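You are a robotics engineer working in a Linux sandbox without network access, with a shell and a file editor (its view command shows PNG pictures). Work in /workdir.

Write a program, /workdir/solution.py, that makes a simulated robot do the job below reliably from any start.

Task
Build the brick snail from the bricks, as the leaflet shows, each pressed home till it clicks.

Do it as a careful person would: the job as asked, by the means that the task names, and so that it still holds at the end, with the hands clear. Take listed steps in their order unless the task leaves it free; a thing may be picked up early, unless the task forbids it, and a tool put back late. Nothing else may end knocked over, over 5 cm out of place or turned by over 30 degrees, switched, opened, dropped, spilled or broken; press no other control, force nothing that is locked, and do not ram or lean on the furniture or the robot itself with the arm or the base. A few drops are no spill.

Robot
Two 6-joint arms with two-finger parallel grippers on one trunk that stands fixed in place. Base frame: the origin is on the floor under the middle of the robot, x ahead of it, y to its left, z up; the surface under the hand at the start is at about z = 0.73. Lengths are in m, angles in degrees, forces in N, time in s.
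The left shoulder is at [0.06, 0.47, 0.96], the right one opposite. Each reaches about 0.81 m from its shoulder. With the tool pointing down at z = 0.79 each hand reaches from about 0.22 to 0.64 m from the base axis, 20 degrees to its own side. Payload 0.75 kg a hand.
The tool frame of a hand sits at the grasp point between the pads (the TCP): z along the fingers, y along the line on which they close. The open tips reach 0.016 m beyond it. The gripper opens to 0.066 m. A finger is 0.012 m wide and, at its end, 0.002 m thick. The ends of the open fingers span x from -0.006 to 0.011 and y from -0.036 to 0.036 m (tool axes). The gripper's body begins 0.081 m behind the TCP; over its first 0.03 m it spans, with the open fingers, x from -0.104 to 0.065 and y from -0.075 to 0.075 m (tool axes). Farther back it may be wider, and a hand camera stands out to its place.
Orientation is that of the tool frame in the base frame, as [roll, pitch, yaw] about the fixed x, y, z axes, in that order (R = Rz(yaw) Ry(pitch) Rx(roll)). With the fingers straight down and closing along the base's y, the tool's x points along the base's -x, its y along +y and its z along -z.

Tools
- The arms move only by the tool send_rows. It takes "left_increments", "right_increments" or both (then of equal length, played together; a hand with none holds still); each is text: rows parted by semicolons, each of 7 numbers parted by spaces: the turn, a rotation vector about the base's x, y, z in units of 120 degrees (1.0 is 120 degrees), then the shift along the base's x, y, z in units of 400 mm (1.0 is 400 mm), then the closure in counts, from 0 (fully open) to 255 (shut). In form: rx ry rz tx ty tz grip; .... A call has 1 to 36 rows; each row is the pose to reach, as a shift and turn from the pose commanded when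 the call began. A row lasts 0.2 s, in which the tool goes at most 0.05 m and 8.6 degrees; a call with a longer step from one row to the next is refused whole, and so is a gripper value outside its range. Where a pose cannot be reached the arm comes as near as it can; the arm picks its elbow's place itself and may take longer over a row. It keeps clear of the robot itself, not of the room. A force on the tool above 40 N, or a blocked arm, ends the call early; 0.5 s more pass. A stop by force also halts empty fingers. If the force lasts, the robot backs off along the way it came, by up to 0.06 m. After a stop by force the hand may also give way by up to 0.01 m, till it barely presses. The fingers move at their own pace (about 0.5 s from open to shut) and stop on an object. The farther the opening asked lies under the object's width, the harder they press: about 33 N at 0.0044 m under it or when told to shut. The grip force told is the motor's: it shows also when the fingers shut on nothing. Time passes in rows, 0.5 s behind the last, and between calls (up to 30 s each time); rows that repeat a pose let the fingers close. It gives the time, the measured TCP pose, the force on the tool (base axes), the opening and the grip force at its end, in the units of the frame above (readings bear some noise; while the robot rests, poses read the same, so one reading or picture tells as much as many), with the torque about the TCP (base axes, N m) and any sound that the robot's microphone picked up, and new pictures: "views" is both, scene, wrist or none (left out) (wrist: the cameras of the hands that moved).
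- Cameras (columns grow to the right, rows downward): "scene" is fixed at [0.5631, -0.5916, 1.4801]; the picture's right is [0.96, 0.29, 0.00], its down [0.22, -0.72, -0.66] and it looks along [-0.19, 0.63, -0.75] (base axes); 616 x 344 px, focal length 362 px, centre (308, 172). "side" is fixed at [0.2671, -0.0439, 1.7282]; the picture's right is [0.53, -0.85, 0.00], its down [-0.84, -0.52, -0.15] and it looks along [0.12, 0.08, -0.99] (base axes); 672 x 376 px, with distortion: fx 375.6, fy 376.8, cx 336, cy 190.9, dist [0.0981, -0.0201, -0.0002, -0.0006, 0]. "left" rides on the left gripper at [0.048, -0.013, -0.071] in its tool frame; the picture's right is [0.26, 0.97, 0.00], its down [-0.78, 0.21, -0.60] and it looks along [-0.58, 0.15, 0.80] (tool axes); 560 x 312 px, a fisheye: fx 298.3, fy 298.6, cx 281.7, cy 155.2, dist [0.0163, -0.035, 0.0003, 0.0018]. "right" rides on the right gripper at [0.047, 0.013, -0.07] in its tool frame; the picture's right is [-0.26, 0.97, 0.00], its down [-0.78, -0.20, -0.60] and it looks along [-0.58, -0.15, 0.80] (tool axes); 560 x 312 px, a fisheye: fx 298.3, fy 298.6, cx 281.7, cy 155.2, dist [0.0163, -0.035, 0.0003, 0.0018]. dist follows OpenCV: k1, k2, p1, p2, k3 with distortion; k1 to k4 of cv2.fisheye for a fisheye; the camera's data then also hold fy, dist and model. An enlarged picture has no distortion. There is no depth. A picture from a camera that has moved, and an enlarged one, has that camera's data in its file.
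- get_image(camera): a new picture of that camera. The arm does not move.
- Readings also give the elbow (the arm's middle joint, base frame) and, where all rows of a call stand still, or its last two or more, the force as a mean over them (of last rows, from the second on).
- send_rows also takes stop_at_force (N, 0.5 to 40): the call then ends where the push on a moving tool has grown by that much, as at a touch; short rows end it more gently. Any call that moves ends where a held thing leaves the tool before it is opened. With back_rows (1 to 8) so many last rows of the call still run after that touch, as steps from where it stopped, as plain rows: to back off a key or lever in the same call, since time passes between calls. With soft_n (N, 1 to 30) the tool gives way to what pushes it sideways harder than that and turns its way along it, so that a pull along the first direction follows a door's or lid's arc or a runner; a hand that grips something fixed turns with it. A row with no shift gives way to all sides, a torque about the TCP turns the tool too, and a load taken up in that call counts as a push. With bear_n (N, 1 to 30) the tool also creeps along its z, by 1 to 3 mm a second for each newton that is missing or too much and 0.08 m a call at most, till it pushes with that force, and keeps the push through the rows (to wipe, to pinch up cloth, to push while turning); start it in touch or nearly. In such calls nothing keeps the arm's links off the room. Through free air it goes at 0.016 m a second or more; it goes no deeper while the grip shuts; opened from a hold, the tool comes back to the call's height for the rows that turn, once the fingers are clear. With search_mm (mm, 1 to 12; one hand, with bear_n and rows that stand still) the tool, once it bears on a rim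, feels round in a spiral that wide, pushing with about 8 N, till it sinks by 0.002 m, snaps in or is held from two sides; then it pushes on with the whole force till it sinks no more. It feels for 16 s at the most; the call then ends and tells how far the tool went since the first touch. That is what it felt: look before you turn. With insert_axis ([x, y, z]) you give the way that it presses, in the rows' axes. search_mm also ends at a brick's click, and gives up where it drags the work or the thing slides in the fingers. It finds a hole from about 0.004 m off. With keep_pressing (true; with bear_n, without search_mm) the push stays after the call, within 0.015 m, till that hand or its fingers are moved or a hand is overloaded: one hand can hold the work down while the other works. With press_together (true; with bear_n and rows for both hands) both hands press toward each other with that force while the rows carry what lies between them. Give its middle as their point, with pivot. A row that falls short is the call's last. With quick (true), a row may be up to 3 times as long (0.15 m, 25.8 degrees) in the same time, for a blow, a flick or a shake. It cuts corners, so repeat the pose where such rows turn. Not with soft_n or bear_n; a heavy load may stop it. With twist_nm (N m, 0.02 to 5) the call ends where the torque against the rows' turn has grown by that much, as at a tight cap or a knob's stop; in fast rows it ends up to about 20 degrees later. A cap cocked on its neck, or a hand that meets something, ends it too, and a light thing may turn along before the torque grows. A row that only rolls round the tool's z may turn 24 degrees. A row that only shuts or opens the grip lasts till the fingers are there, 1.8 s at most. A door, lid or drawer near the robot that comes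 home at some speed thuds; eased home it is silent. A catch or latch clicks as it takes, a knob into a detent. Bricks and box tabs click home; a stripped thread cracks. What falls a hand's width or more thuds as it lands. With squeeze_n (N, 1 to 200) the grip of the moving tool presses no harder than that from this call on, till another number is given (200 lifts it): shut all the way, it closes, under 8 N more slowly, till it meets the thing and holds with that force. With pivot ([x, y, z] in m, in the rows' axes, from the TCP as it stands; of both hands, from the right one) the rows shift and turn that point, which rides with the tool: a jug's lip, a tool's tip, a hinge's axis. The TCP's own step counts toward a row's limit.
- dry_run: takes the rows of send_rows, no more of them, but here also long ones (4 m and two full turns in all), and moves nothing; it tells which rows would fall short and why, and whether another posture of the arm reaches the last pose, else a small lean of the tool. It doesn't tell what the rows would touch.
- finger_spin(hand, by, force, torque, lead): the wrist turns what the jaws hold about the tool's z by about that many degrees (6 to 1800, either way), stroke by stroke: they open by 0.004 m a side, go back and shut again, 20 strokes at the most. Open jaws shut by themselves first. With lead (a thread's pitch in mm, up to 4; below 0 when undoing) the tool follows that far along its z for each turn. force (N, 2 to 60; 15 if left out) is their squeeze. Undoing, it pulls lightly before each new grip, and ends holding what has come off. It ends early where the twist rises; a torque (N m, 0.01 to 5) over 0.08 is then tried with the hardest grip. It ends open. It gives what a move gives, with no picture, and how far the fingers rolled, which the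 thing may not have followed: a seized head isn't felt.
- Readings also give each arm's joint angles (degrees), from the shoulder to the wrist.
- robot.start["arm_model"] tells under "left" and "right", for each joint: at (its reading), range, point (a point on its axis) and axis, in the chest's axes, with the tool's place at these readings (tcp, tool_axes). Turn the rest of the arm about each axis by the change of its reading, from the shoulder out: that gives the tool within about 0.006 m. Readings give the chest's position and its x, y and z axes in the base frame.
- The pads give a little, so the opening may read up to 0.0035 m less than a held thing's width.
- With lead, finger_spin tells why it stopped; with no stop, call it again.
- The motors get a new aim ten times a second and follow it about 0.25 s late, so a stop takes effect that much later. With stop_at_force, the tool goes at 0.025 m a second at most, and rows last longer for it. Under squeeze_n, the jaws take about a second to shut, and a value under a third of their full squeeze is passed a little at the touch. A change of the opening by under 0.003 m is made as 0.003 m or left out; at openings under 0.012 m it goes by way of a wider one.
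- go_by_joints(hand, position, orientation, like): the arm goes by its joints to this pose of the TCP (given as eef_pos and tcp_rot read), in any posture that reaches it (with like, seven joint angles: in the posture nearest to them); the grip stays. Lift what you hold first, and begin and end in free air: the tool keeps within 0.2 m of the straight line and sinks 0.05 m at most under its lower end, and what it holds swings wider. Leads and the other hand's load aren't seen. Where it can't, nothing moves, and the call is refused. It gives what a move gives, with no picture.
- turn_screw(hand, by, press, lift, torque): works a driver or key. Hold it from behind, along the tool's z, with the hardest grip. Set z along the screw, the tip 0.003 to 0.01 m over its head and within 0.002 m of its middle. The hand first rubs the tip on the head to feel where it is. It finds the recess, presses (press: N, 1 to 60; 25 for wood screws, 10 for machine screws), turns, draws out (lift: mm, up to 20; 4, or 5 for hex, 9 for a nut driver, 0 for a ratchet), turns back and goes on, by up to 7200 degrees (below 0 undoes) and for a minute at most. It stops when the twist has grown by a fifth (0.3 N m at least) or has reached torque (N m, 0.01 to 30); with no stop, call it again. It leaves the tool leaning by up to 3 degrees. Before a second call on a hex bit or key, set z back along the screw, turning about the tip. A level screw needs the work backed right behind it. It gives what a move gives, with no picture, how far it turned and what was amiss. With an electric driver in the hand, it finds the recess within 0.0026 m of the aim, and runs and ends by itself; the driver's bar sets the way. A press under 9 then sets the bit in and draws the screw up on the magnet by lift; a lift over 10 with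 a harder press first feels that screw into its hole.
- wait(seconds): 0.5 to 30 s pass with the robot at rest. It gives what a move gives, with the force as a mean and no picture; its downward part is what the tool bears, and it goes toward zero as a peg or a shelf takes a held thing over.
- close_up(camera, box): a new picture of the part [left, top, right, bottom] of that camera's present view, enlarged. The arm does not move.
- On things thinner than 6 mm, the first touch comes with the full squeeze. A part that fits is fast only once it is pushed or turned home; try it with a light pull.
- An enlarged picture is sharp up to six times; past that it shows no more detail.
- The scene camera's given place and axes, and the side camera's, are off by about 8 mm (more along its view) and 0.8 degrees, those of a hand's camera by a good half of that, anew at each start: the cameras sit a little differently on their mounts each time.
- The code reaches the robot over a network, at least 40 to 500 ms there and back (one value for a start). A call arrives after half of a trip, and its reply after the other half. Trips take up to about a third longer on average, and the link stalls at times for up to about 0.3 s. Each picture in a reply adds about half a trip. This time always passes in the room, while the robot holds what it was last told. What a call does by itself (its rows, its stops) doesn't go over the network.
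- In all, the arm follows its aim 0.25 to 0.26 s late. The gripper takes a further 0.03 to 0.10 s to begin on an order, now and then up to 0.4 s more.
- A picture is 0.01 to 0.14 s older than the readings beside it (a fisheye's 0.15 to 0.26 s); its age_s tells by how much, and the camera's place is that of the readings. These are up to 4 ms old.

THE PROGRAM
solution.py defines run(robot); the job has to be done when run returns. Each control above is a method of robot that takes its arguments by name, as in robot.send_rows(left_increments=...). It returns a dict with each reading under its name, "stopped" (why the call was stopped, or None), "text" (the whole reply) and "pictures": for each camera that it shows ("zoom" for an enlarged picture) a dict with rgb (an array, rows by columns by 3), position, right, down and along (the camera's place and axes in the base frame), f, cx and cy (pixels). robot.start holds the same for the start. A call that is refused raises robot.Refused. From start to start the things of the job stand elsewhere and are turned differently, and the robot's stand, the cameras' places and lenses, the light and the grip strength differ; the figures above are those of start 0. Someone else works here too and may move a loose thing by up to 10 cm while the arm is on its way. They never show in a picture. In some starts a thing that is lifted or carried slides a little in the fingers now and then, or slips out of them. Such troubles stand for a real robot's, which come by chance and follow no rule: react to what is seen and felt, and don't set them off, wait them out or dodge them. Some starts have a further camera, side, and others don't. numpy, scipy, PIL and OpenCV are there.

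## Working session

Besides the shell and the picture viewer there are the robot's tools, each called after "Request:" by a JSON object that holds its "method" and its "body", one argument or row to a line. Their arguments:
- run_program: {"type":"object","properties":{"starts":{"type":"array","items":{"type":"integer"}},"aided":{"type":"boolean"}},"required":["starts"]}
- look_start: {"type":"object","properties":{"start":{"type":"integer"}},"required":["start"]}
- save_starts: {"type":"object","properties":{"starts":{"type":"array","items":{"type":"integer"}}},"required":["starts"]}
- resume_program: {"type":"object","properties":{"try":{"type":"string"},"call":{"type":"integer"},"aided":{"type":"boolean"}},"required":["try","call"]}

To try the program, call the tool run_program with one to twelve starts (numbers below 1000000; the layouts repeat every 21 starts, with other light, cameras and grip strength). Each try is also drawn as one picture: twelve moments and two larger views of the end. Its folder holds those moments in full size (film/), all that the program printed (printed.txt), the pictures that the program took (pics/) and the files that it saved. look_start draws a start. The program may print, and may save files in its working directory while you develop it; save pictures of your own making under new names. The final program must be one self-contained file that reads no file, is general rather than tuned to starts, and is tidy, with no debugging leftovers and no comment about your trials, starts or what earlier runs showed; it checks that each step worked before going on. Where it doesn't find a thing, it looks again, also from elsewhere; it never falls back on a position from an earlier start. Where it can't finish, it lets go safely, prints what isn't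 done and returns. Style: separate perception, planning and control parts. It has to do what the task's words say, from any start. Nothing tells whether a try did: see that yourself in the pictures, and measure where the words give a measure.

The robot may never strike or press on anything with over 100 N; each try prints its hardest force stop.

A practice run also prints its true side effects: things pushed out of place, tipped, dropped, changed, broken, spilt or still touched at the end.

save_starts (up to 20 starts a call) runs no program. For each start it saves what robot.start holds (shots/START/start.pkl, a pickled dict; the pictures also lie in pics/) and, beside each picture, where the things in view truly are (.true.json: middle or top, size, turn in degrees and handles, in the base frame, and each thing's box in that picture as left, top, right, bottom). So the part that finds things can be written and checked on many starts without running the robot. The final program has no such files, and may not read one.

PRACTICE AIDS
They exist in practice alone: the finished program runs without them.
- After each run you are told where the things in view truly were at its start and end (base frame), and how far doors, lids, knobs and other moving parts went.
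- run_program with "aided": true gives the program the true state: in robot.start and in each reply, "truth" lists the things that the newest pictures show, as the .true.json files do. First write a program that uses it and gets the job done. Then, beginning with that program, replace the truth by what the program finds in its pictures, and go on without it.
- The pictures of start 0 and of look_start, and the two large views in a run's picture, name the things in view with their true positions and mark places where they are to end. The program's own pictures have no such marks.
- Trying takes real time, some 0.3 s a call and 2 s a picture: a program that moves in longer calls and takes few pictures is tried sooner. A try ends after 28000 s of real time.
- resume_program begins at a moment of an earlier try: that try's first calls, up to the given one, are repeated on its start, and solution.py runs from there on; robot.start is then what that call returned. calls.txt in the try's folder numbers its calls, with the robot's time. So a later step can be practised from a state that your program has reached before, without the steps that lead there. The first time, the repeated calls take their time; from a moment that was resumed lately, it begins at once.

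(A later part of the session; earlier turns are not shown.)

```bash
cd /workdir; cat src/a_geometry.py src/b_shapes.py src/c_tracking.py
```

```text
"""Builds the brick snail of the leaflet with two soft arms, guided by the hand cameras."""
import copy
import itertools
from collections import namedtuple
from contextlib import suppress
from dataclasses import dataclass
from functools import cached_property

import cv2
import numpy as np
from scipy.optimize import linear_sum_assignment
from scipy.spatial import ConvexHull
from scipy.spatial.transform import Rotation

cv2.setNumThreads(1)

# ======================================================================================
# Geometry. Poses are 4x4 matrices; lengths are in metres, angles in radians.
# ======================================================================================

MM = 0.001
DEG = np.pi / 180
UP = np.array([0.0, 0.0, 1.0])
TABLE = 0.73


def pose(rotation=None, place=(0, 0, 0)):
    out = np.eye(4)
    if rotation is not None:
        out[:3, :3] = rotation
    out[:3, 3] = place
    return out


def turn(vector):
    return cv2.Rodrigues(np.array(vector, float))[0]


def turn_vector(rotation):
    return Rotation.from_matrix(rotation[:3, :3]).as_rotvec()


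def shift(x=0.0, y=0.0, z=0.0):
    return pose(None, (x, y, z))


def flat_pose(x, y, z, yaw):
    return pose(turn(UP * yaw), (x, y, z))


def levelled(frame, z=TABLE):
    return flat_pose(frame[0, 3], frame[1, 3], z, yaw_of(frame))


def raised(frame, by):
    return shift(z=by) @ frame


def inverse(frame):
    rotation = frame[:3, :3].T
    return pose(rotation, -rotation @ frame[:3, 3])


def apply(frame, points):
    return np.asarray(points) @ frame[:3, :3].T + frame[:3, 3]


def nudged(frame, step):
    """The frame after a shift and a turn about its own origin, both in the outer axes."""
    return pose(turn(step[3:]) @ frame[:3, :3], frame[:3, 3] + step[:3])


def difference(goal, frame):
    """The step for which nudged(frame, step) is goal."""
    return np.r_[goal[:3, 3] - frame[:3, 3], turn_vector(goal[:3, :3] @ frame[:3, :3].T)]


def yaw_of(frame):
    return np.arctan2(frame[1, 0] - frame[0, 1], frame[0, 0] + frame[1, 1])


def tilt_of(frame):
    return np.arccos(np.clip(frame[2, 2], -1, 1))


def apart(a, b):
    """The level distance between two poses."""
    return norm(a[:2, 3] - b[:2, 3])


def wrap(angle, period=2 * np.pi):
    return (angle + period / 2) % period - period / 2


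def norm(vector):
    return float(np.linalg.norm(vector))


def unit(vectors):
    return vectors / (np.linalg.norm(vectors, axis=-1, keepdims=True) + 1e-12)


def covariance(across, upward, tilt, yaw):
    return np.diag(np.array([across, across, upward, tilt, tilt, yaw]) ** 2)


def box_corners(low, high):
    return np.array(list(itertools.product(*zip(low, high))), float)


# ======================================================================================
# The parts. A part's frame is in the middle of its underside, x along it, z up.
# ======================================================================================

PITCH = 16 * MM
BRICK_HEIGHT = 19.2 * MM
PLATE_HEIGHT = 6.4 * MM
STUD_HEIGHT = 4.4 * MM
STUD_OUTER = 4.6 * MM
STUD_INNER = 2.95 * MM
SLOPE_LIP = 7.4 * MM
SEAM = 0.2 * MM
BEVEL = 0.15 * MM


class Shape:
    """A convex body with hollow studs on top, and points along the edges that show."""

    def __init__(self, corners, studs=(), spacing=2.5 * MM, rim_points=12):
        self.corners = np.array(corners, float)
        self.studs = np.array(studs, float).reshape(-1, 3)
        self.planes = self._planes()
        rows = self._body_edges(spacing) + self._stud_edges(rim_points)
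        self.point, self.along, self.face_a, self.face_b, self.polarity = map(np.array, zip(*rows))
        self.on_stud = self.polarity != 0
        # Creases too blunt to show count only where they form the outline.
        self.sharp = self.on_stud | ((self.face_a * self.face_b).sum(1) < 0.8)

    def _planes(self):
        planes = []
        for plane in ConvexHull(self.corners).equations:
            if not any(np.allclose(plane, other, atol=1e-6) for other in planes):
                planes.append(plane)
        return np.array(planes)

    def _body_edges(self, spacing):
        on_plane = np.abs(self.corners @ self.planes[:, :3].T + self.planes[:, 3]) < 1e-6
        rows = []
        for i, j in itertools.combinations(range(len(self.corners)), 2):
            faces = self.planes[on_plane[i] & on_plane[j], :3]
            if len(faces) == 2:
                start, span = self.corners[i], self.corners[j] - self.corners[i]
                count = max(1, round(norm(span) / spacing))
                rows += [(start + span * (k + 0.5) / count, unit(span), *faces, 0) for k in range(count)]
        return rows

    def _stud_edges(self, count):
        """A stud's rim is lighter than its hole and than the ground round it."""
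        rows = []
        for stud, k in itertools.product(self.studs, range(count)):
            angle = 2 * np.pi * (k + 0.5) / count
            outward = np.array([np.cos(angle), np.sin(angle), 0])
            rows.append((stud + STUD_INNER * outward, np.cross(UP, outward), UP, UP, 1))
            rows.append((stud + STUD_OUTER * outward, np.cross(UP, outward), UP, UP, -1))
        return rows

    def facing(self, eye):
        """Which edge points face an eye at this place, given in the shape's frame."""
        sight = eye - self.point
        a, b = (sight * self.face_a).sum(1) > 0, (sight * self.face_b).sum(1) > 0
        return np.where(self.sharp, a | b, a ^ b)

    def hides(self, eye, points, margin=0.0):
        """Which points lie behind the body as seen from the eye; all in the shape's frame."""
        gap = self.planes[:, :3] @ eye + self.planes[:, 3] - margin
        rate = (points - eye) @ self.planes[:, :3].T
        reach = -gap / np.where(np.abs(rate) < 1e-12, 1e-12, rate)
        enters = np.where(rate < 0, reach, 0).max(1)
        leaves = np.where(rate >= 0, reach, 1).min(1)
        return enters < np.minimum(leaves, 1)


class Kind(Shape):
    """One kind of part. Turned by a multiple of `symmetry` about z it looks the same."""

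    def __init__(self, form, columns, rows=2, height=BRICK_HEIGHT):
        self.form, self.columns, self.height = form, columns, height
        self.half = np.array([columns, rows]) * PITCH / 2 - SEAM
        x, y = self.half
        grid = [(PITCH * (i - (columns - 1) / 2), PITCH * (j - (rows - 1) / 2), height + STUD_HEIGHT)
                for i in range(columns) for j in range(rows)]
        self.sockets = np.array(grid) * (1, 1, 0)
        corners = box_corners((-x, -y, 0), (x, y, height))
        self.symmetry = np.pi / 2 if columns == rows else np.pi
        if form == "slope":
            outline = [(x, 0), (-x, 0), (-x, height), (0, height), (x, SLOPE_LIP)]
            corners = [(u, side, z) for u, z in outline for side in (-y, y)]
            grid = [stud for stud in grid if stud[0] < 0]
            self.symmetry = 2 * np.pi
        elif form == "round":
            angles = np.arange(20) * np.pi / 10
            corners = [((x - BEVEL) * np.cos(a), (x - BEVEL) * np.sin(a), z) for a in angles for z in (0, height)]
            self.symmetry = 0
        super().__init__(corners, grid, rim_points=8 if form == "plate" else 16)
        self.alone = [(self, np.eye(4))]

    def twins(self, steps=12):
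        """The turns that leave the part looking the same."""
        return [flat_pose(0, 0, 0, yaw) for yaw in np.arange(0, 2 * np.pi - 1e-6, self.symmetry or 2 * np.pi / steps)]


PLATE = Kind("plate", 12, 6, PLATE_HEIGHT)
TWO, THREE, FOUR = Kind("brick", 2), Kind("brick", 3), Kind("brick", 4)
SLOPE = Kind("slope", 2)
ROUND = Kind("round", 1, 1)


@dataclass(eq=False)
class Piece:
    colour: str
    kind: Kind
    pose: np.ndarray

    def matches(self, other):
        return self.colour == other.colour and self.kind is other.kind

    def __str__(self):
        size = "" if self.kind in (ROUND, PLATE) else f"2x{self.kind.columns} "
        return f"{self.colour} {size}{self.kind.form}"


def seat(colour, kind, layer, column, row=2.5, yaw=0.0):
    """A brick's place in the plate's frame; `column` is the first one that it covers."""
    x, y = (column + (kind.columns - 1) / 2 - 5.5) * PITCH, (row - 2.5) * PITCH
    return Piece(colour, kind, flat_pose(x, y, PLATE_HEIGHT + layer * BRICK_HEIGHT, yaw))


# The leaflet's steps 2 to 7, one to a line. Step 1 is the bare plate.
LEAFLET = [
    seat("yellow", FOUR, 0, 7), seat("yellow", FOUR, 0, 3), seat("yellow", SLOPE, 0, 1, yaw=np.pi),
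    seat("red", THREE, 1, 2), seat("white", THREE, 1, 5), seat("yellow", TWO, 1, 9),
    seat("blue", FOUR, 2, 4), seat("white", TWO, 2, 2),
    seat("red", SLOPE, 3, 2, yaw=np.pi), seat("white", TWO, 3, 4), seat("red", SLOPE, 3, 6),
    seat("yellow", THREE, 2, 9),
    seat("black", ROUND, 3, 11, row=2), seat("black", ROUND, 3, 11, row=3),
]
HEAD = LEAFLET[11]


def footing(place):
    """The middle of the studs that a brick of the leaflet stands on, in the plate's frame."""
    studs = np.concatenate([PLATE.studs] + [apply(other.pose, other.kind.studs) for other in LEAFLET])
    sockets = apply(place.pose, place.kind.sockets)
    filled = np.linalg.norm(sockets[:, None] + UP * STUD_HEIGHT - studs, axis=2).min(1) < 1 * MM
    return sockets[filled].mean(0)


# ======================================================================================
# Perception: fitting a known shape to the edges in a picture.
# ======================================================================================

GOOD_FIT = 0.56

Fit = namedtuple("Fit", "pose score stud_score count information")


class View:
    """An undistorted picture. `frame` is the camera's pose, as well as it is known.

    In glare a stud's rim need not be lighter than its ground; `glare` is how much such an edge counts.
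    """

    def __init__(self, picture, glare=0.0):
        self.glare = glare
        self.rgb = np.ascontiguousarray(picture["rgb"][..., :3], np.uint8)
        self.focal = float(picture["f"])
        self.centre = np.array([picture["cx"], picture["cy"]]) - 0.5
        axes = np.array([picture["right"], picture["down"], picture["along"]], float).T
        self.frame = pose(Rotation.from_matrix(axes).as_matrix(), picture["position"])
        self.size = np.array(self.rgb.shape[1::-1])
        self.blocked = np.zeros(self.rgb.shape[:2], np.uint8)

    @cached_property
    def log(self):
        return np.log(self.rgb.astype(np.float32) + 10)

    @cached_property
    def slopes(self):
        """The picture's gradients, as shares of the brightness round about."""
        level = cv2.GaussianBlur(self.rgb.astype(np.float32), (0, 0), 4) + 10
        return [slope / level for slope in gradients(self.rgb.astype(np.float32), 0.8)]

    def rays(self):
        """The matrix that turns a pixel (u, v, 1) into its direction in the base frame."""
        return self.frame[:3, :3] @ np.c_[np.eye(3, 2), np.r_[-self.centre, self.focal]]

    def project(self, points):
        """Pixels of points that are given in the camera's frame."""
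        return points[..., :2] / np.maximum(points[..., 2:], 1e-4) * self.focal + self.centre

    def pixels(self, points):
        return self.project(apply(inverse(self.frame), points))

    def ground(self, pixels, height):
        """Where the rays through these pixels meet the level plane at this height."""
        flat = (np.asarray(pixels, float) - self.centre) / self.focal
        rays = np.concatenate([flat, np.ones_like(flat[..., :1])], -1) @ self.frame[:3, :3].T
        return self.frame[:3, 3] + rays * (height - self.frame[2, 3]) / np.minimum(rays[..., 2:], -1e-3)

    def shows(self, pixels, border=3):
        inside = ((pixels > border) & (pixels < self.size - 1 - border)).all(-1)
        index = np.clip(np.rint(pixels), 0, self.size - 1).astype(int)
        return inside & (self.blocked[index[..., 1], index[..., 0]] == 0)

    def block(self, corners, grow=0):
        """Marks the outline of a convex body, given in the camera's frame, as out of sight."""
        outline = cv2.convexHull(np.clip(self.project(corners), -2e4, 2e4).astype(np.int32))
        cv2.fillConvexPoly(self.blocked, outline, 1)
        if grow:
            cv2.polylines(self.blocked, [outline], True, 1, 2 * grow)


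def gradients(image, blur):
    soft = cv2.GaussianBlur(image, (0, 0), blur)
    return [cv2.Sobel(soft, cv2.CV_32F, *order, scale=0.125) for order in ((1, 0), (0, 1))]


def lookup(image, pixels):
    pixels = pixels.astype(np.float32)
    return cv2.remap(image, pixels[..., 0], pixels[..., 1], cv2.INTER_LINEAR, borderMode=cv2.BORDER_REPLICATE)


Edges = namedtuple("Edges", "point along polarity")


def edges_in_sight(view, bodies, frame, screens=()):
    """Edge points of a rigid group of (shape, pose) at `frame` in the camera's frame.

    `screens` are further (shape, pose in the camera's frame) that may hide them.
    """
    placed = [(shape, frame @ place) for shape, place in bodies]
    found = []
    for k, ((shape, place), (_, seen)) in enumerate(zip(bodies, placed)):
        keep = np.flatnonzero(shape.facing(inverse(seen)[:3, 3]))
        points = apply(seen, shape.point[keep])
        free = view.shows(view.project(points)) & (points[:, 2] > 0.01)
        keep, points = keep[free], points[free]
        others = [(other, -0.3 * MM) for other in placed[:k] + placed[k + 1:]] + [(s, 1.5 * MM) for s in screens]
        for (other, at), margin in others:
            back = inverse(at)
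            free = ~other.hides(back[:3, 3], apply(back, points), margin)
            keep, points = keep[free], points[free]
        found.append((apply(place, shape.point[keep]), shape.along[keep] @ place[:3, :3].T, shape.polarity[keep]))
    return Edges(*map(np.concatenate, zip(*found)))


def edge_normals(view, points, along):
    """Pixels of edge points and the unit normals there; on a stud's rim they point outward."""
    pixels = view.project(points)
    tangent = unit(view.project(points + 1e-4 * along) - pixels)
    return pixels, np.c_[-tangent[:, 1], tangent[:, 0]]


def edge_candidates(view, pixels, normals, polarity, reach, count=4):
    """The strongest edges along each normal: their offsets in pixels and their weights."""
    steps = np.arange(-int(reach) - 2, int(reach) + 3)
    spots = pixels[:, None] + steps[None, :, None] * normals[:, None]
    gx, gy = (lookup(slope, spots) for slope in view.slopes)
    nx, ny = normals[:, 0, None, None], normals[:, 1, None, None]
    across, sideways = gx * nx + gy * ny, gy * nx - gx * ny
    size = np.sqrt((across ** 2).mean(2))
    strength = np.where(polarity[:, None] != 0, np.maximum(across.mean(2) * polarity[:, None], view.glare * size), size)
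    clean = strength - 1.2 * np.sqrt((sideways ** 2).mean(2))
    before, at, after = strength[:, :-2], strength[:, 1:-1], strength[:, 2:]
    peak = np.where((at > before) & (at >= after), np.maximum(clean[:, 1:-1] - 0.004, 0), 0)
    offset = steps[1:-1] + 0.5 * (before - after) / np.minimum(before + after - 2 * at, -1e-6)
    best = np.argsort(-peak, axis=1)[:, :count]
    peak = np.take_along_axis(peak, best, 1)
    return np.where(peak > 0, np.take_along_axis(offset, best, 1), 0), peak / (peak + 0.03)


def edge_support(gaps, weights, width):
    """For each edge point, from 0 to 1: how clearly the picture has an edge there."""
    return (np.sqrt(weights) * np.exp(-0.5 * (gaps / (1.5 * width)) ** 2)).max(1)


def spread(frame, across=30 * MM, upward=30 * MM, tilt=15 * DEG, yaw=30 * DEG):
    """Information matrix of a guess at `frame`, from how far it may be off in its own axes."""
    axes = np.kron(np.eye(2), frame[:3, :3])
    return axes @ np.diag(np.array([across, across, upward, tilt, tilt, yaw]) ** -2.0) @ axes.T


def refine(view, bodies, frame, slack=2 * MM, prior=None, screens=()):
    """Moves a rigid group, in the camera's frame, until its edges lie on those in the picture."""
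    anchor, stiffness = prior or (frame, spread(frame))
    information = np.zeros((6, 6))
    edges = edges_in_sight(view, bodies, frame, screens)
    if len(edges.point) < 12:
        return Fit(frame, 0.0, 0.0, 0, information)
    scale = view.focal / np.median(apply(frame, edges.point)[:, 2])
    finest = max(0.7, 0.12 * MM * scale)
    for width in np.geomspace(max(slack * scale / 2, finest), finest, 4):
        pixels, normals = edge_normals(view, apply(frame, edges.point), edges.along @ frame[:3, :3].T)
        offsets, weights = edge_candidates(view, pixels, normals, edges.polarity, 2.5 * width + 1)
        for _ in range(4):
            points = apply(frame, edges.point)
            gaps = offsets - ((view.project(points) - pixels) * normals).sum(1)[:, None]
            belief = weights * np.exp(-0.5 * (gaps / width) ** 2)
            share = belief / (belief.sum(1, keepdims=True) + 0.15)
            depth = points[:, 2:]
            pull = np.c_[normals, -(normals * points[:, :2]).sum(1, keepdims=True) / depth] * view.focal / depth
            jacobian = np.c_[pull, np.cross(points - frame[:3, 3], pull)] / (2 * width)
            information = jacobian.T @ (jacobian * share.sum(1, keepdims=True))
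            push = jacobian.T @ (share * gaps).sum(1) / (2 * width) + stiffness @ difference(anchor, frame)
            frame = nudged(frame, np.linalg.solve(information + stiffness, push))
    support = edge_support(gaps, weights, finest)
    holes = edges.polarity > 0
    return Fit(frame, support.mean(), support[holes].mean() if holes.any() else 0.0, len(support), information)


def evidence(view, bodies, frame, screens=()):
    """How much the picture speaks for a group at exactly this pose in the camera's frame."""
    edges = edges_in_sight(view, bodies, frame, screens)
    if len(edges.point) < 12:
        return 0.0
    points = apply(frame, edges.point)
    width = max(0.8, 0.15 * MM * view.focal / np.median(points[:, 2]))
    pixels, normals = edge_normals(view, points, edges.along @ frame[:3, :3].T)
    return (edge_support(*edge_candidates(view, pixels, normals, edges.polarity, 3 * width), width) - 0.38).sum()


def count_studs(view, bodies, frame, guess, screens=()):
    """A plate fits nearly as well some studs further on. Returns the one of these poses that fits best."""
    def merit(other):
        return evidence(view, bodies, other, screens) - apart(view.frame @ other, guess) / (4 * MM)

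    while True:
        steps = itertools.product((-PITCH, 0, PITCH), repeat=2)
        best = max((frame @ shift(*step) for step in steps), key=merit)
        if np.allclose(best, frame):
            return frame
        frame = best


class Search:
    """Slides shapes over a top view of the picture round one spot, to find where their edges fit."""

    BINS = 16

    def __init__(self, view, spot, radius, extent, grain):
        self.view, self.spot, self.grain = view, np.array(spot, float), grain
        self.steps = int(radius / grain) + 1
        self.middle = self.steps + int(extent / grain) + 2
        ticks = np.arange(-2 * self.middle, 2 * self.middle + 2) * grain / 2 - grain / 4
        grid = np.stack([*np.meshgrid(ticks, ticks), np.zeros((len(ticks),) * 2)], -1)
        pixels = view.pixels(grid + self.spot)
        top = cv2.resize(lookup(view.log, pixels), None, fx=0.5, fy=0.5, interpolation=cv2.INTER_AREA)
        self.maps = self._responses(top, view.shows(pixels[::2, ::2]))

    def _responses(self, top, valid):
        """For each direction: how much like a rim (signed) and like any edge each pixel is."""
        gx, gy = gradients(top, 0.6)
        maps = np.empty((2, self.BINS, *valid.shape), np.float32)
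        for k in range(self.BINS // 2):
            cos, sin = np.float32([np.cos(2 * np.pi * k / self.BINS), np.sin(2 * np.pi * k / self.BINS)])
            across = gx * cos + gy * sin
            penalty = 0.7 * np.sqrt(((gy * cos - gx * sin) ** 2).mean(2)) + 0.004
            rise, size = across.mean(2), np.sqrt((across ** 2).mean(2))
            for slot, raw in (((1, k), rise), ((1, k + self.BINS // 2), -rise), ((0, k), size)):
                raw = np.maximum(np.maximum(raw, self.view.glare * size) - penalty, 0)
                maps[slot] = cv2.GaussianBlur(np.where(valid, raw / (raw + 0.05), np.float32(0.15)), (0, 0), 0.7)
            maps[0, k + self.BINS // 2] = maps[0, k]
        return maps

    def best(self, bodies, frame, screens=(), most=260):
        """The best level shift of a group that is guessed at `frame` (base frame): score and pose."""
        view = self.view
        seen = inverse(view.frame) @ frame
        edges = edges_in_sight(view, bodies, seen, screens)
        if len(edges.point) < 12:
            return 0.0, frame
        pick = np.random.default_rng(0).permutation(len(edges.point))[:most]
        points, along, polarity = (field[pick] for field in edges)
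        start, ahead = (view.ground(view.project(apply(seen, p)), self.spot[2]) for p in (points, points + 1e-4 * along))
        angle = np.arctan2(*(ahead - start)[:, 1::-1].T) - np.pi / 2 + np.pi * (polarity < 0)
        bins = np.rint(angle / (2 * np.pi) * self.BINS).astype(int) % self.BINS
        cells = np.rint((start - self.spot)[:, :2] / self.grain).astype(int) + self.middle - self.steps
        width = 2 * self.steps + 1
        total = np.zeros((width, width), np.float32)
        for (u, v), k, signed in zip(np.clip(cells, 0, 2 * (self.middle - self.steps)), bins, polarity != 0):
            total += self.maps[int(signed), k, v:v + width, u:u + width]
        v, u = np.unravel_index(total.argmax(), total.shape)
        return total[v, u] / len(bins), shift((u - self.steps) * self.grain, (v - self.steps) * self.grain) @ frame
```

Request:
{"method": "run_program", "body": {
  "starts": [4,13,14,15,16,17,18,20]
}}

```text
start 4: the program ran to its end; ended at 1334 s after 711 calls; force stops 0; side effects: none; picture: runs/034_start4/film.png
truly, at the start (base frame, m): green base plate middle [0.376, 0.054, 0.735], turned -174.0 degrees; yellow two-by-two sloped brick middle [0.56, -0.191, 0.742], turned 169.0 degrees; yellow two-by-four brick middle [0.285, 0.218, 0.742], turned -114.0 degrees; yellow two-by-four brick middle [0.467, -0.167, 0.742], turned -63.0 degrees; red two-by-three brick middle [0.436, 0.179, 0.742], turned 162.0 degrees; white two-by-three brick middle [0.469, -0.379, 0.742], turned -157.0 degrees; yellow two-by-two brick middle [0.401, 0.256, 0.742], turned -135.0 degrees; white two-by-two brick middle [0.475, -0.057, 0.742], turned 38.0 degrees; blue two-by-four brick middle [0.528, -0.289, 0.742], turned 101.0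 degrees; red two-by-two sloped brick middle [0.299, -0.051, 0.742], turned 9.0 degrees; white two-by-two brick middle [0.429, -0.317, 0.742], turned -57.0 degrees; red two-by-two sloped brick middle [0.59, 0.178, 0.742], turned -174.0 degrees; yellow two-by-three brick middle [0.537, 0.017, 0.742], turned 61.0 degrees; black round brick middle [0.357, -0.068, 0.742], turned -45.0 degrees; black round brick middle [0.389, -0.128, 0.742], turned 82.0 degrees; sticker middle [0.431, 0.375, 0.805], turned -90.0 degrees
truly, at the end (base frame, m): green base plate middle [0.393, 0.116, 0.735], turned -176.0 degrees; yellow two-by-two sloped brick middle [0.457, 0.12, 0.748], turned 4.0 degrees; yellow two-by-four brick middle [0.345, 0.112, 0.748], turned 4.0 degrees; yellow two-by-four brick middle [0.409, 0.117, 0.748], turned 4.0 degrees; red two-by-three brick middle [0.433, 0.118, 0.767], turned -176.0 degrees; white two-by-three brick middle [0.385, 0.115, 0.767], turned 4.0 degrees; yellow two-by-two brick middle [0.329, 0.111, 0.767], turned -176.0 degrees; white two-by-two brick middle [0.441, 0.119, 0.787], turned -176.0 degrees; blue two-by-four brick middle [0.393, 0.116, 0.786], turned -176.0 degrees; red two-by-two sloped brick middle [0.441, 0.119, 0.806], turned 4.0 degrees; white two-by-two brick middle [0.409, 0.117, 0.806], turned 4.0 degrees; red two-by-two sloped brick middle [0.377, 0.114, 0.806], turned -176.0 degrees; yellow two-by-three brick middle [0.321, 0.111, 0.786], turned -176.0 degrees; black round brick middle [0.304, 0.117, 0.806], turned -74.0 degrees; black round brick middle [0.305, 0.102, 0.806], turned 68.0 degrees; sticker middle [0.431, 0.375, 0.805], turned -90.0 degrees
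truly, parts that move: gift box front wall turns from 90 (shut) to 0 (open) degrees: 0 at the start, 0 to 0 on the way, 0 at the end
Not sure: the yellow 2x4 brick is set, but was not both heard and seen to go home.

start 13: the program ran to its end; ended at 945 s after 527 calls; force stops 0; side effects: none; picture: runs/034_start13/film.png
truly, at the start (base frame, m): green base plate middle [0.399, -0.145, 0.735], turned -93.0 degrees; yellow two-by-two sloped brick middle [0.264, -0.388, 0.742], turned -143.0 degrees; yellow two-by-four brick middle [0.274, -0.081, 0.742], turned 0.0 degrees; yellow two-by-four brick middle [0.539, -0.142, 0.742], turned 9.0 degrees; red two-by-three brick middle [0.56, 0.038, 0.742], turned 8.0 degrees; white two-by-three brick middle [0.281, -0.311, 0.742], turned 68.0 degrees; yellow two-by-two brick middle [0.403, 0.11, 0.742], turned 152.0 degrees; white two-by-two brick middle [0.291, 0.021, 0.742], turned -76.0 degrees; blue two-by-four brick middle [0.468, -0.311, 0.742], turned 155.0 degrees; red two-by-two sloped brick middle [0.307, -0.21, 0.742], turned -134.0 degrees; white two-by-two brick middle [0.324, -0.434, 0.742], turned -74.0 degrees; red two-by-two sloped brick middle [0.38, 0.247, 0.742], turned -12.0 degrees; yellow two-by-three brick middle [0.432, 0.005, 0.742], turned 28.0 degrees; black round brick middle [0.55, 0.13, 0.742], turned 123.0 degrees; black round brick middle [0.307, 0.11, 0.742], turned 18.0 degrees; sticker middle [0.431, 0.325, 0.805], turned -90.0 degrees
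truly, at the end (base frame, m): green base plate middle [0.391, -0.145, 0.735], turned -94.0 degrees; yellow two-by-two sloped brick middle [0.395, -0.081, 0.748], turned 86.0 degrees; yellow two-by-four brick middle [0.388, -0.193, 0.748], turned 86.0 degrees; yellow two-by-four brick middle [0.392, -0.129, 0.748], turned 86.0 degrees; red two-by-three brick middle [0.394, -0.105, 0.767], turned 86.0 degrees; white two-by-three brick middle [0.391, -0.153, 0.767], turned 86.0 degrees; yellow two-by-two brick middle [0.387, -0.208, 0.767], turned 176.0 degrees; white two-by-two brick middle [0.392, -0.129, 0.806], turned -94.0 degrees; blue two-by-four brick middle [0.391, -0.145, 0.787], turned -94.0 degrees; red two-by-two sloped brick middle [0.394, -0.097, 0.806], turned 86.0 degrees; white two-by-two brick middle [0.394, -0.097, 0.787], turned -4.0 degrees; red two-by-two sloped brick middle [0.39, -0.161, 0.806], turned -94.0 degrees; yellow two-by-three brick middle [0.387, -0.216, 0.786], turned 86.0 degrees; black round brick middle [0.393, -0.233, 0.806], turned 26.0 degrees; black round brick middle [0.378, -0.232, 0.806], turned 14.0 degrees; sticker middle [0.431, 0.325, 0.805], turned -90.0 degrees
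truly, parts that move: gift box front wall turns from 90 (shut) to 0 (open) degrees: 0 at the start, 0 to 0 on the way, 0 at the end
Setback with the black round: the black round is not where it was seen.
The snail is built; every brick clicked and was seen in its place.

start 14: the program ran to its end; ended at 1189 s after 703 calls; force stops 0; side effects: none; picture: runs/034_start14/film.png
truly, at the start (base frame, m): green base plate middle [0.424, 0.111, 0.735], turned -102.0 degrees; yellow two-by-two sloped brick middle [0.428, -0.16, 0.742], turned -173.0 degrees; yellow two-by-four brick middle [0.298, 0.067, 0.742], turned 36.0 degrees; yellow two-by-four brick middle [0.364, -0.225, 0.742], turned 19.0 degrees; red two-by-three brick middle [0.384, 0.281, 0.742], turned 13.0 degrees; white two-by-three brick middle [0.39, -0.072, 0.742], turned -169.0 degrees; yellow two-by-two brick middle [0.275, 0.252, 0.742], turned 48.0 degrees; white two-by-two brick middle [0.268, -0.042, 0.742], turned -76.0 degrees; blue two-by-four brick middle [0.559, -0.251, 0.742], turned -14.0 degrees; red two-by-two sloped brick middle [0.578, -0.073, 0.742], turned -13.0 degrees; white two-by-two brick middle [0.281, -0.212, 0.742], turned 142.0 degrees; red two-by-two sloped brick middle [0.549, 0.081, 0.742], turned -74.0 degrees; yellow two-by-three brick middle [0.511, -0.088, 0.742], turned 72.0 degrees; black round brick middle [0.592, 0.179, 0.742], turned -130.0 degrees; black round brick middle [0.581, 0.012, 0.742], turned -128.0 degrees; sticker middle [0.431, 0.375, 0.805], turned -90.0 degrees
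truly, at the end (base frame, m): green base plate middle [0.413, 0.116, 0.735], turned -101.0 degrees; yellow two-by-two sloped brick middle [0.401, 0.053, 0.748], turned -101.0 degrees; yellow two-by-four brick middle [0.423, 0.163, 0.748], turned 79.0 degrees; yellow two-by-four brick middle [0.41, 0.1, 0.748], turned 79.0 degrees; red two-by-three brick middle [0.406, 0.077, 0.767], turned -101.0 degrees; white two-by-three brick middle [0.415, 0.124, 0.767], turned 79.0 degrees; yellow two-by-two brick middle [0.426, 0.179, 0.767], turned -11.0 degrees; white two-by-two brick middle [0.404, 0.069, 0.787], turned -101.0 degrees; blue two-by-four brick middle [0.413, 0.116, 0.786], turned 79.0 degrees; red two-by-two sloped brick middle [0.416, 0.132, 0.806], turned 79.0 degrees; white two-by-two brick middle [0.41, 0.1, 0.806], turned 79.0 degrees; red two-by-two sloped brick middle [0.404, 0.069, 0.806], turned -101.0 degrees; yellow two-by-three brick middle [0.427, 0.187, 0.786], turned 79.0 degrees; black round brick middle [0.438, 0.201, 0.806], turned -120.0 degrees; black round brick middle [0.385, 0.314, 0.738], turned 115.0 degrees; sticker middle [0.431, 0.375, 0.805], turned -90.0 degrees
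truly, parts that move: gift box front wall turns from 90 (shut) to 0 (open) degrees: 0 at the start, 0 to 0 on the way, 0 at the end
Setback with the white 2x3 brick: the white 2x3 brick is not where it was seen.
Not sure: the black round is set, but was not both heard and seen to go home.

start 15: the program ran to its end; ended at 1070 s after 591 calls; force stops 0; side effects: none; picture: runs/034_start15/film.png
truly, at the start (base frame, m): green base plate middle [0.437, 0.003, 0.735], turned 96.0 degrees; yellow two-by-two sloped brick middle [0.527, -0.23, 0.742], turned -66.0 degrees; yellow two-by-four brick middle [0.332, 0.296, 0.742], turned 93.0 degrees; yellow two-by-four brick middle [0.496, 0.158, 0.742], turned 10.0 degrees; red two-by-three brick middle [0.274, 0.383, 0.742], turned -46.0 degrees; white two-by-three brick middle [0.532, -0.147, 0.742], turned -73.0 degrees; yellow two-by-two brick middle [0.477, 0.295, 0.742], turned 51.0 degrees; white two-by-two brick middle [0.538, 0.064, 0.742], turned 58.0 degrees; blue two-by-four brick middle [0.308, -0.124, 0.742], turned 99.0 degrees; red two-by-two sloped brick middle [0.383, -0.249, 0.742], turned 177.0 degrees; white two-by-two brick middle [0.392, -0.145, 0.742], turned 123.0 degrees; red two-by-two sloped brick middle [0.389, 0.329, 0.742], turned -65.0 degrees; yellow two-by-three brick middle [0.302, 0.166, 0.742], turned -82.0 degrees; black round brick middle [0.253, 0.017, 0.742], turned -54.0 degrees; black round brick middle [0.358, 0.173, 0.742], turned 178.0 degrees; sticker middle [0.431, 0.475, 0.805], turned -90.0 degrees
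truly, at the end (base frame, m): green base plate middle [0.378, 0.061, 0.735], turned 52.0 degrees; yellow two-by-two sloped brick middle [0.339, 0.01, 0.748], turned -128.0 degrees; yellow two-by-four brick middle [0.368, 0.048, 0.748], turned 52.0 degrees; yellow two-by-four brick middle [0.407, 0.099, 0.748], turned -128.0 degrees; red two-by-three brick middle [0.353, 0.029, 0.767], turned -128.0 degrees; white two-by-three brick middle [0.383, 0.067, 0.767], turned -128.0 degrees; yellow two-by-two brick middle [0.417, 0.112, 0.767], turned -38.0 degrees; white two-by-two brick middle [0.349, 0.023, 0.787], turned -38.0 degrees; blue two-by-four brick middle [0.378, 0.061, 0.786], turned 52.0 degrees; red two-by-two sloped brick middle [0.388, 0.074, 0.806], turned 52.0 degrees; white two-by-two brick middle [0.368, 0.048, 0.806], turned 52.0 degrees; red two-by-two sloped brick middle [0.349, 0.023, 0.806], turned -128.0 degrees; yellow two-by-three brick middle [0.422, 0.118, 0.787], turned -128.0 degrees; black round brick middle [0.425, 0.135, 0.806], turned -84.0 degrees; black round brick middle [0.438, 0.126, 0.806], turned 178.0 degrees; sticker middle [0.431, 0.475, 0.805], turned -90.0 degrees
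truly, parts that move: gift box right front ear turns from 90 (shut) to 0 (open) degrees: -0 at the start, -0 to -0 on the way, -0 at the end
Setback with the white 2x2 brick: the white 2x2 brick is not where it was seen.
The snail is built; every brick clicked and was seen in its place.

start 16: the program ran to its end; ended at 1992 s after 1134 calls; force stops 1, the hardest at 40 N; side effects: none; picture: runs/034_start16/film.png
truly, at the start (base frame, m): green base plate middle [0.584, -0.102, 0.735], turned -101.0 degrees; yellow two-by-two sloped brick middle [0.455, -0.189, 0.742], turned 105.0 degrees; yellow two-by-four brick middle [0.557, 0.073, 0.742], turned -88.0 degrees; yellow two-by-four brick middle [0.31, -0.203, 0.742], turned 108.0 degrees; red two-by-three brick middle [0.503, 0.166, 0.742], turned -2.0 degrees; white two-by-three brick middle [0.357, -0.298, 0.742], turned -52.0 degrees; yellow two-by-two brick middle [0.331, 0.185, 0.742], turned 144.0 degrees; white two-by-two brick middle [0.412, -0.122, 0.742], turned -154.0 degrees; blue two-by-four brick middle [0.511, -0.376, 0.742], turned -60.0 degrees; red two-by-two sloped brick middle [0.562, -0.28, 0.742], turned -108.0 degrees; white two-by-two brick middle [0.667, -0.355, 0.742], turned -35.0 degrees; red two-by-two sloped brick middle [0.454, -0.028, 0.742], turned -24.0 degrees; yellow two-by-three brick middle [0.328, -0.044, 0.742], turned 160.0 degrees; black round brick middle [0.51, 0.072, 0.742], turned 154.0 degrees; black round brick middle [0.43, 0.039, 0.742], turned 121.0 degrees; sticker middle [0.481, 0.325, 0.805], turned -90.0 degrees
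truly, at the end (base frame, m): green base plate middle [0.445, -0.214, 0.735], turned -131.0 degrees; yellow two-by-two sloped brick middle [0.487, -0.166, 0.748], turned 49.0 degrees; yellow two-by-four brick middle [0.456, -0.202, 0.748], turned -131.0 degrees; yellow two-by-four brick middle [0.414, -0.25, 0.748], turned 49.0 degrees; red two-by-three brick middle [0.472, -0.184, 0.767], turned -131.0 degrees; white two-by-three brick middle [0.44, -0.22, 0.767], turned 49.0 degrees; yellow two-by-two brick middle [0.403, -0.263, 0.767], turned 139.0 degrees; white two-by-two brick middle [0.477, -0.178, 0.787], turned -131.0 degrees; blue two-by-four brick middle [0.445, -0.214, 0.787], turned 49.0 degrees; red two-by-two sloped brick middle [0.477, -0.178, 0.806], turned 49.0 degrees; white two-by-two brick middle [0.456, -0.202, 0.806], turned -41.0 degrees; red two-by-two sloped brick middle [0.39, -0.096, 0.742], turned 40.0 degrees; yellow two-by-three brick middle [0.328, -0.044, 0.742], turned 160.0 degrees; black round brick middle [0.51, 0.072, 0.742], turned 154.0 degrees; black round brick middle [0.43, 0.039, 0.742], turned 121.0 degrees; gift box right front ear middle [0.327, 0.52, 0.731], turned to -0.0 degrees (shut 90.0, open 0.0)
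truly, parts that move: gift box front wall turns from 90 (shut) to 0 (open) degrees: 0 at the start, 0 to 0 on the way, 0 at the end; gift box right front ear turns from 90 (shut) to 0 (open) degrees: -0 at the start, -0 to -0 on the way, -0 at the end
Setback with the red 2x2 slope: the red 2x2 slope cannot be brought within reach.
Setback with the red 2x2 slope: the red 2x2 slope cannot be brought within reach.
Setback with the red 2x2 slope: the red 2x2 slope cannot be brought within reach.
Setback with the red 2x2 slope: the red 2x2 slope cannot be brought within reach.
Setback with the red 2x2 slope: the red 2x2 slope cannot be brought within reach.
Setback with the red 2x2 slope: the red 2x2 slope cannot be brought within reach.
Stopped: the red 2x2 slope could not be set.
Not done: the red 2x2 slope of layer 4 is not set.
Not done: the yellow 2x3 brick of layer 3 is not set.
Not done: the black round of layer 4 is not set.
Not done: the black round of layer 4 is not set.

start 17: the program ran to its end; ended at 962 s after 589 calls; force stops 0; side effects: none; picture: runs/034_start17/film.png
truly, at the start (base frame, m): green base plate middle [0.479, -0.122, 0.735], turned 161.0 degrees; yellow two-by-two sloped brick middle [0.555, 0.019, 0.742], turned -48.0 degrees; yellow two-by-four brick middle [0.366, 0.239, 0.742], turned -40.0 degrees; yellow two-by-four brick middle [0.283, -0.117, 0.742], turned -172.0 degrees; red two-by-three brick middle [0.457, 0.102, 0.742], turned -149.0 degrees; white two-by-three brick middle [0.328, -0.271, 0.742], turned -79.0 degrees; yellow two-by-two brick middle [0.444, 0.191, 0.742], turned -52.0 degrees; white two-by-two brick middle [0.517, 0.206, 0.742], turned 68.0 degrees; blue two-by-four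 brick middle [0.539, -0.294, 0.742], turned -115.0 degrees; red two-by-two sloped brick middle [0.332, -0.026, 0.742], turned 98.0 degrees; white two-by-two brick middle [0.318, -0.169, 0.742], turned 94.0 degrees; red two-by-two sloped brick middle [0.33, 0.077, 0.742], turned 37.0 degrees; yellow two-by-three brick middle [0.248, -0.002, 0.742], turned 53.0 degrees; black round brick middle [0.568, 0.153, 0.742], turned 28.0 degrees; black round brick middle [0.409, 0.014, 0.742], turned -146.0 degrees; sticker middle [0.431, 0.425, 0.805], turned -90.0 degrees
truly, at the end (base frame, m): green base plate middle [0.438, -0.169, 0.735], turned 161.0 degrees; yellow two-by-two sloped brick middle [0.499, -0.19, 0.748], turned -19.0 degrees; yellow two-by-four brick middle [0.453, -0.174, 0.748], turned 161.0 degrees; yellow two-by-four brick middle [0.393, -0.153, 0.748], turned 161.0 degrees; red two-by-three brick middle [0.476, -0.182, 0.767], turned 161.0 degrees; white two-by-three brick middle [0.431, -0.166, 0.767], turned 161.0 degrees; yellow two-by-two brick middle [0.378, -0.148, 0.767], turned 161.0 degrees; white two-by-two brick middle [0.453, -0.174, 0.806], turned -19.0 degrees; blue two-by-four brick middle [0.438, -0.169, 0.787], turned 161.0 degrees; red two-by-two sloped brick middle [0.483, -0.185, 0.806], turned -19.0 degrees; white two-by-two brick middle [0.484, -0.185, 0.786], turned 71.0 degrees; red two-by-two sloped brick middle [0.423, -0.164, 0.806], turned 160.0 degrees; yellow two-by-three brick middle [0.37, -0.145, 0.786], turned -19.0 degrees; black round brick middle [0.352, -0.147, 0.806], turned 14.0 degrees; black round brick middle [0.358, -0.132, 0.806], turned -150.0 degrees; sticker middle [0.431, 0.425, 0.805], turned -90.0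 degrees
truly, parts that move: gift box right front ear turns from 90 (shut) to 0 (open) degrees: -0 at the start, -0 to -0 on the way, -0 at the end
The snail is built; every brick clicked and was seen in its place.

start 18: the program ran to its end; ended at 1127 s after 636 calls; force stops 0; side effects: none; picture: runs/034_start18/film.png
truly, at the start (base frame, m): green base plate middle [0.529, -0.102, 0.735], turned 94.0 degrees; yellow two-by-two sloped brick middle [0.313, -0.128, 0.742], turned -50.0 degrees; yellow two-by-four brick middle [0.515, 0.125, 0.742], turned -156.0 degrees; yellow two-by-four brick middle [0.397, -0.202, 0.742], turned -128.0 degrees; red two-by-three brick middle [0.463, 0.294, 0.742], turned -91.0 degrees; white two-by-three brick middle [0.373, -0.048, 0.742], turned 43.0 degrees; yellow two-by-two brick middle [0.562, 0.231, 0.742], turned -6.0 degrees; white two-by-two brick middle [0.612, 0.056, 0.742], turned -30.0 degrees; blue two-by-four brick middle [0.527, -0.29, 0.742], turned 35.0 degrees; red two-by-two sloped brick middle [0.414, -0.114, 0.742], turned 173.0 degrees; white two-by-two brick middle [0.33, 0.032, 0.742], turned -94.0 degrees; red two-by-two sloped brick middle [0.442, 0.227, 0.742], turned 13.0 degrees; yellow two-by-three brick middle [0.358, 0.331, 0.742], turned -19.0 degrees; black round brick middle [0.509, 0.03, 0.742], turned -80.0 degrees; black round brick middle [0.517, 0.258, 0.742], turned 139.0 degrees; sticker middle [0.481, 0.425, 0.805], turned -90.0 degrees
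truly, at the end (base frame, m): green base plate middle [0.489, -0.241, 0.735], turned 95.0 degrees; yellow two-by-two sloped brick middle [0.483, -0.177, 0.748], turned 95.0 degrees; yellow two-by-four brick middle [0.487, -0.225, 0.748], turned 95.0 degrees; yellow two-by-four brick middle [0.493, -0.288, 0.748], turned -85.0 degrees; red two-by-three brick middle [0.485, -0.201, 0.767], turned -85.0 degrees; white two-by-three brick middle [0.489, -0.248, 0.767], turned 95.0 degrees; yellow two-by-two brick middle [0.494, -0.304, 0.767], turned 5.0 degrees; white two-by-two brick middle [0.487, -0.225, 0.806], turned 5.0 degrees; blue two-by-four brick middle [0.489, -0.241, 0.786], turned 95.0 degrees; red two-by-two sloped brick middle [0.484, -0.193, 0.806], turned 95.0 degrees; white two-by-two brick middle [0.484, -0.193, 0.787], turned -85.0 degrees; red two-by-two sloped brick middle [0.49, -0.256, 0.806], turned -85.0 degrees; yellow two-by-three brick middle [0.495, -0.312, 0.787], turned -85.0 degrees; black round brick middle [0.488, -0.329, 0.806], turned -156.0 degrees; black round brick middle [0.504, -0.328, 0.806], turned 38.0 degrees; sticker middle [0.481, 0.425, 0.805], turned -90.0 degrees
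truly, parts that move: gift box front wall turns from 90 (shut) to 0 (open) degrees: 0 at the start, 0 to 0 on the way, 0 at the end
The snail is built; every brick clicked and was seen in its place.

start 20: the program ran to its end; ended at 1216 s after 621 calls; force stops 0; side effects: none; picture: runs/034_start20/film.png
truly, at the start (base frame, m): green base plate middle [0.466, -0.117, 0.735], turned 83.0 degrees; yellow two-by-two sloped brick middle [0.304, -0.28, 0.742], turned -87.0 degrees; yellow two-by-four brick middle [0.257, -0.038, 0.742], turned -165.0 degrees; yellow two-by-four brick middle [0.422, 0.02, 0.742], turned 179.0 degrees; red two-by-three brick middle [0.369, 0.146, 0.742], turned 78.0 degrees; white two-by-three brick middle [0.394, -0.398, 0.742], turned -96.0 degrees; yellow two-by-two brick middle [0.31, 0.083, 0.742], turned -7.0 degrees; white two-by-two brick middle [0.541, 0.058, 0.742], turned -156.0 degrees; blue two-by-four brick middle [0.409, -0.333, 0.742], turned -14.0 degrees; red two-by-two sloped brick middle [0.336, -0.096, 0.742], turned 127.0 degrees; white two-by-two brick middle [0.311, -0.158, 0.742], turned 127.0 degrees; red two-by-two sloped brick middle [0.241, 0.029, 0.742], turned -85.0 degrees; yellow two-by-three brick middle [0.288, 0.282, 0.742], turned -21.0 degrees; black round brick middle [0.421, 0.064, 0.742], turned 13.0 degrees; black round brick middle [0.491, 0.181, 0.742], turned -164.0 degrees; sticker middle [0.381, 0.325, 0.805], turned -90.0 degrees
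truly, at the end (base frame, m): green base plate middle [0.428, -0.162, 0.735], turned 86.0 degrees; yellow two-by-two sloped brick middle [0.432, -0.098, 0.748], turned 86.0 degrees; yellow two-by-four brick middle [0.425, -0.21, 0.748], turned -94.0 degrees; yellow two-by-four brick middle [0.429, -0.146, 0.748], turned 86.0 degrees; red two-by-three brick middle [0.43, -0.122, 0.767], turned 86.0 degrees; white two-by-three brick middle [0.427, -0.17, 0.767], turned -94.0 degrees; yellow two-by-two brick middle [0.424, -0.226, 0.767], turned 86.0 degrees; white two-by-two brick middle [0.429, -0.146, 0.806], turned -94.0 degrees; blue two-by-four brick middle [0.428, -0.162, 0.786], turned 86.0 degrees; red two-by-two sloped brick middle [0.431, -0.114, 0.806], turned 86.0 degrees; white two-by-two brick middle [0.431, -0.114, 0.786], turned 176.0 degrees; red two-by-two sloped brick middle [0.427, -0.178, 0.806], turned -93.0 degrees; yellow two-by-three brick middle [0.296, -0.114, 0.742], turned -120.0 degrees; black round brick middle [0.421, 0.064, 0.742], turned 13.0 degrees; black round brick middle [0.491, 0.181, 0.742], turned -164.0 degrees; sticker middle [0.381, 0.325, 0.805], turned -90.0 degrees
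truly, parts that move: gift box front wall turns from 90 (shut) to 0 (open) degrees: 0 at the start, 0 to 0 on the way, 0 at the end
Setback with the yellow 2x3 brick: the plate is not where it was seen.
Setback with the yellow 2x3 brick: the plate is not where it was seen.
Setback with the yellow 2x3 brick: the plate is not where it was seen.
Setback with the yellow 2x3 brick: the plate is not where it was seen.
Setback with the yellow 2x3 brick: the plate is not where it was seen.
Setback with the yellow 2x3 brick: the plate is not where it was seen.
Stopped: the yellow 2x3 brick could not be set.
Not done: the yellow 2x3 brick of layer 3 is not set.
Not done: the black round of layer 4 is not set.
Not done: the black round of layer 4 is not set.
```

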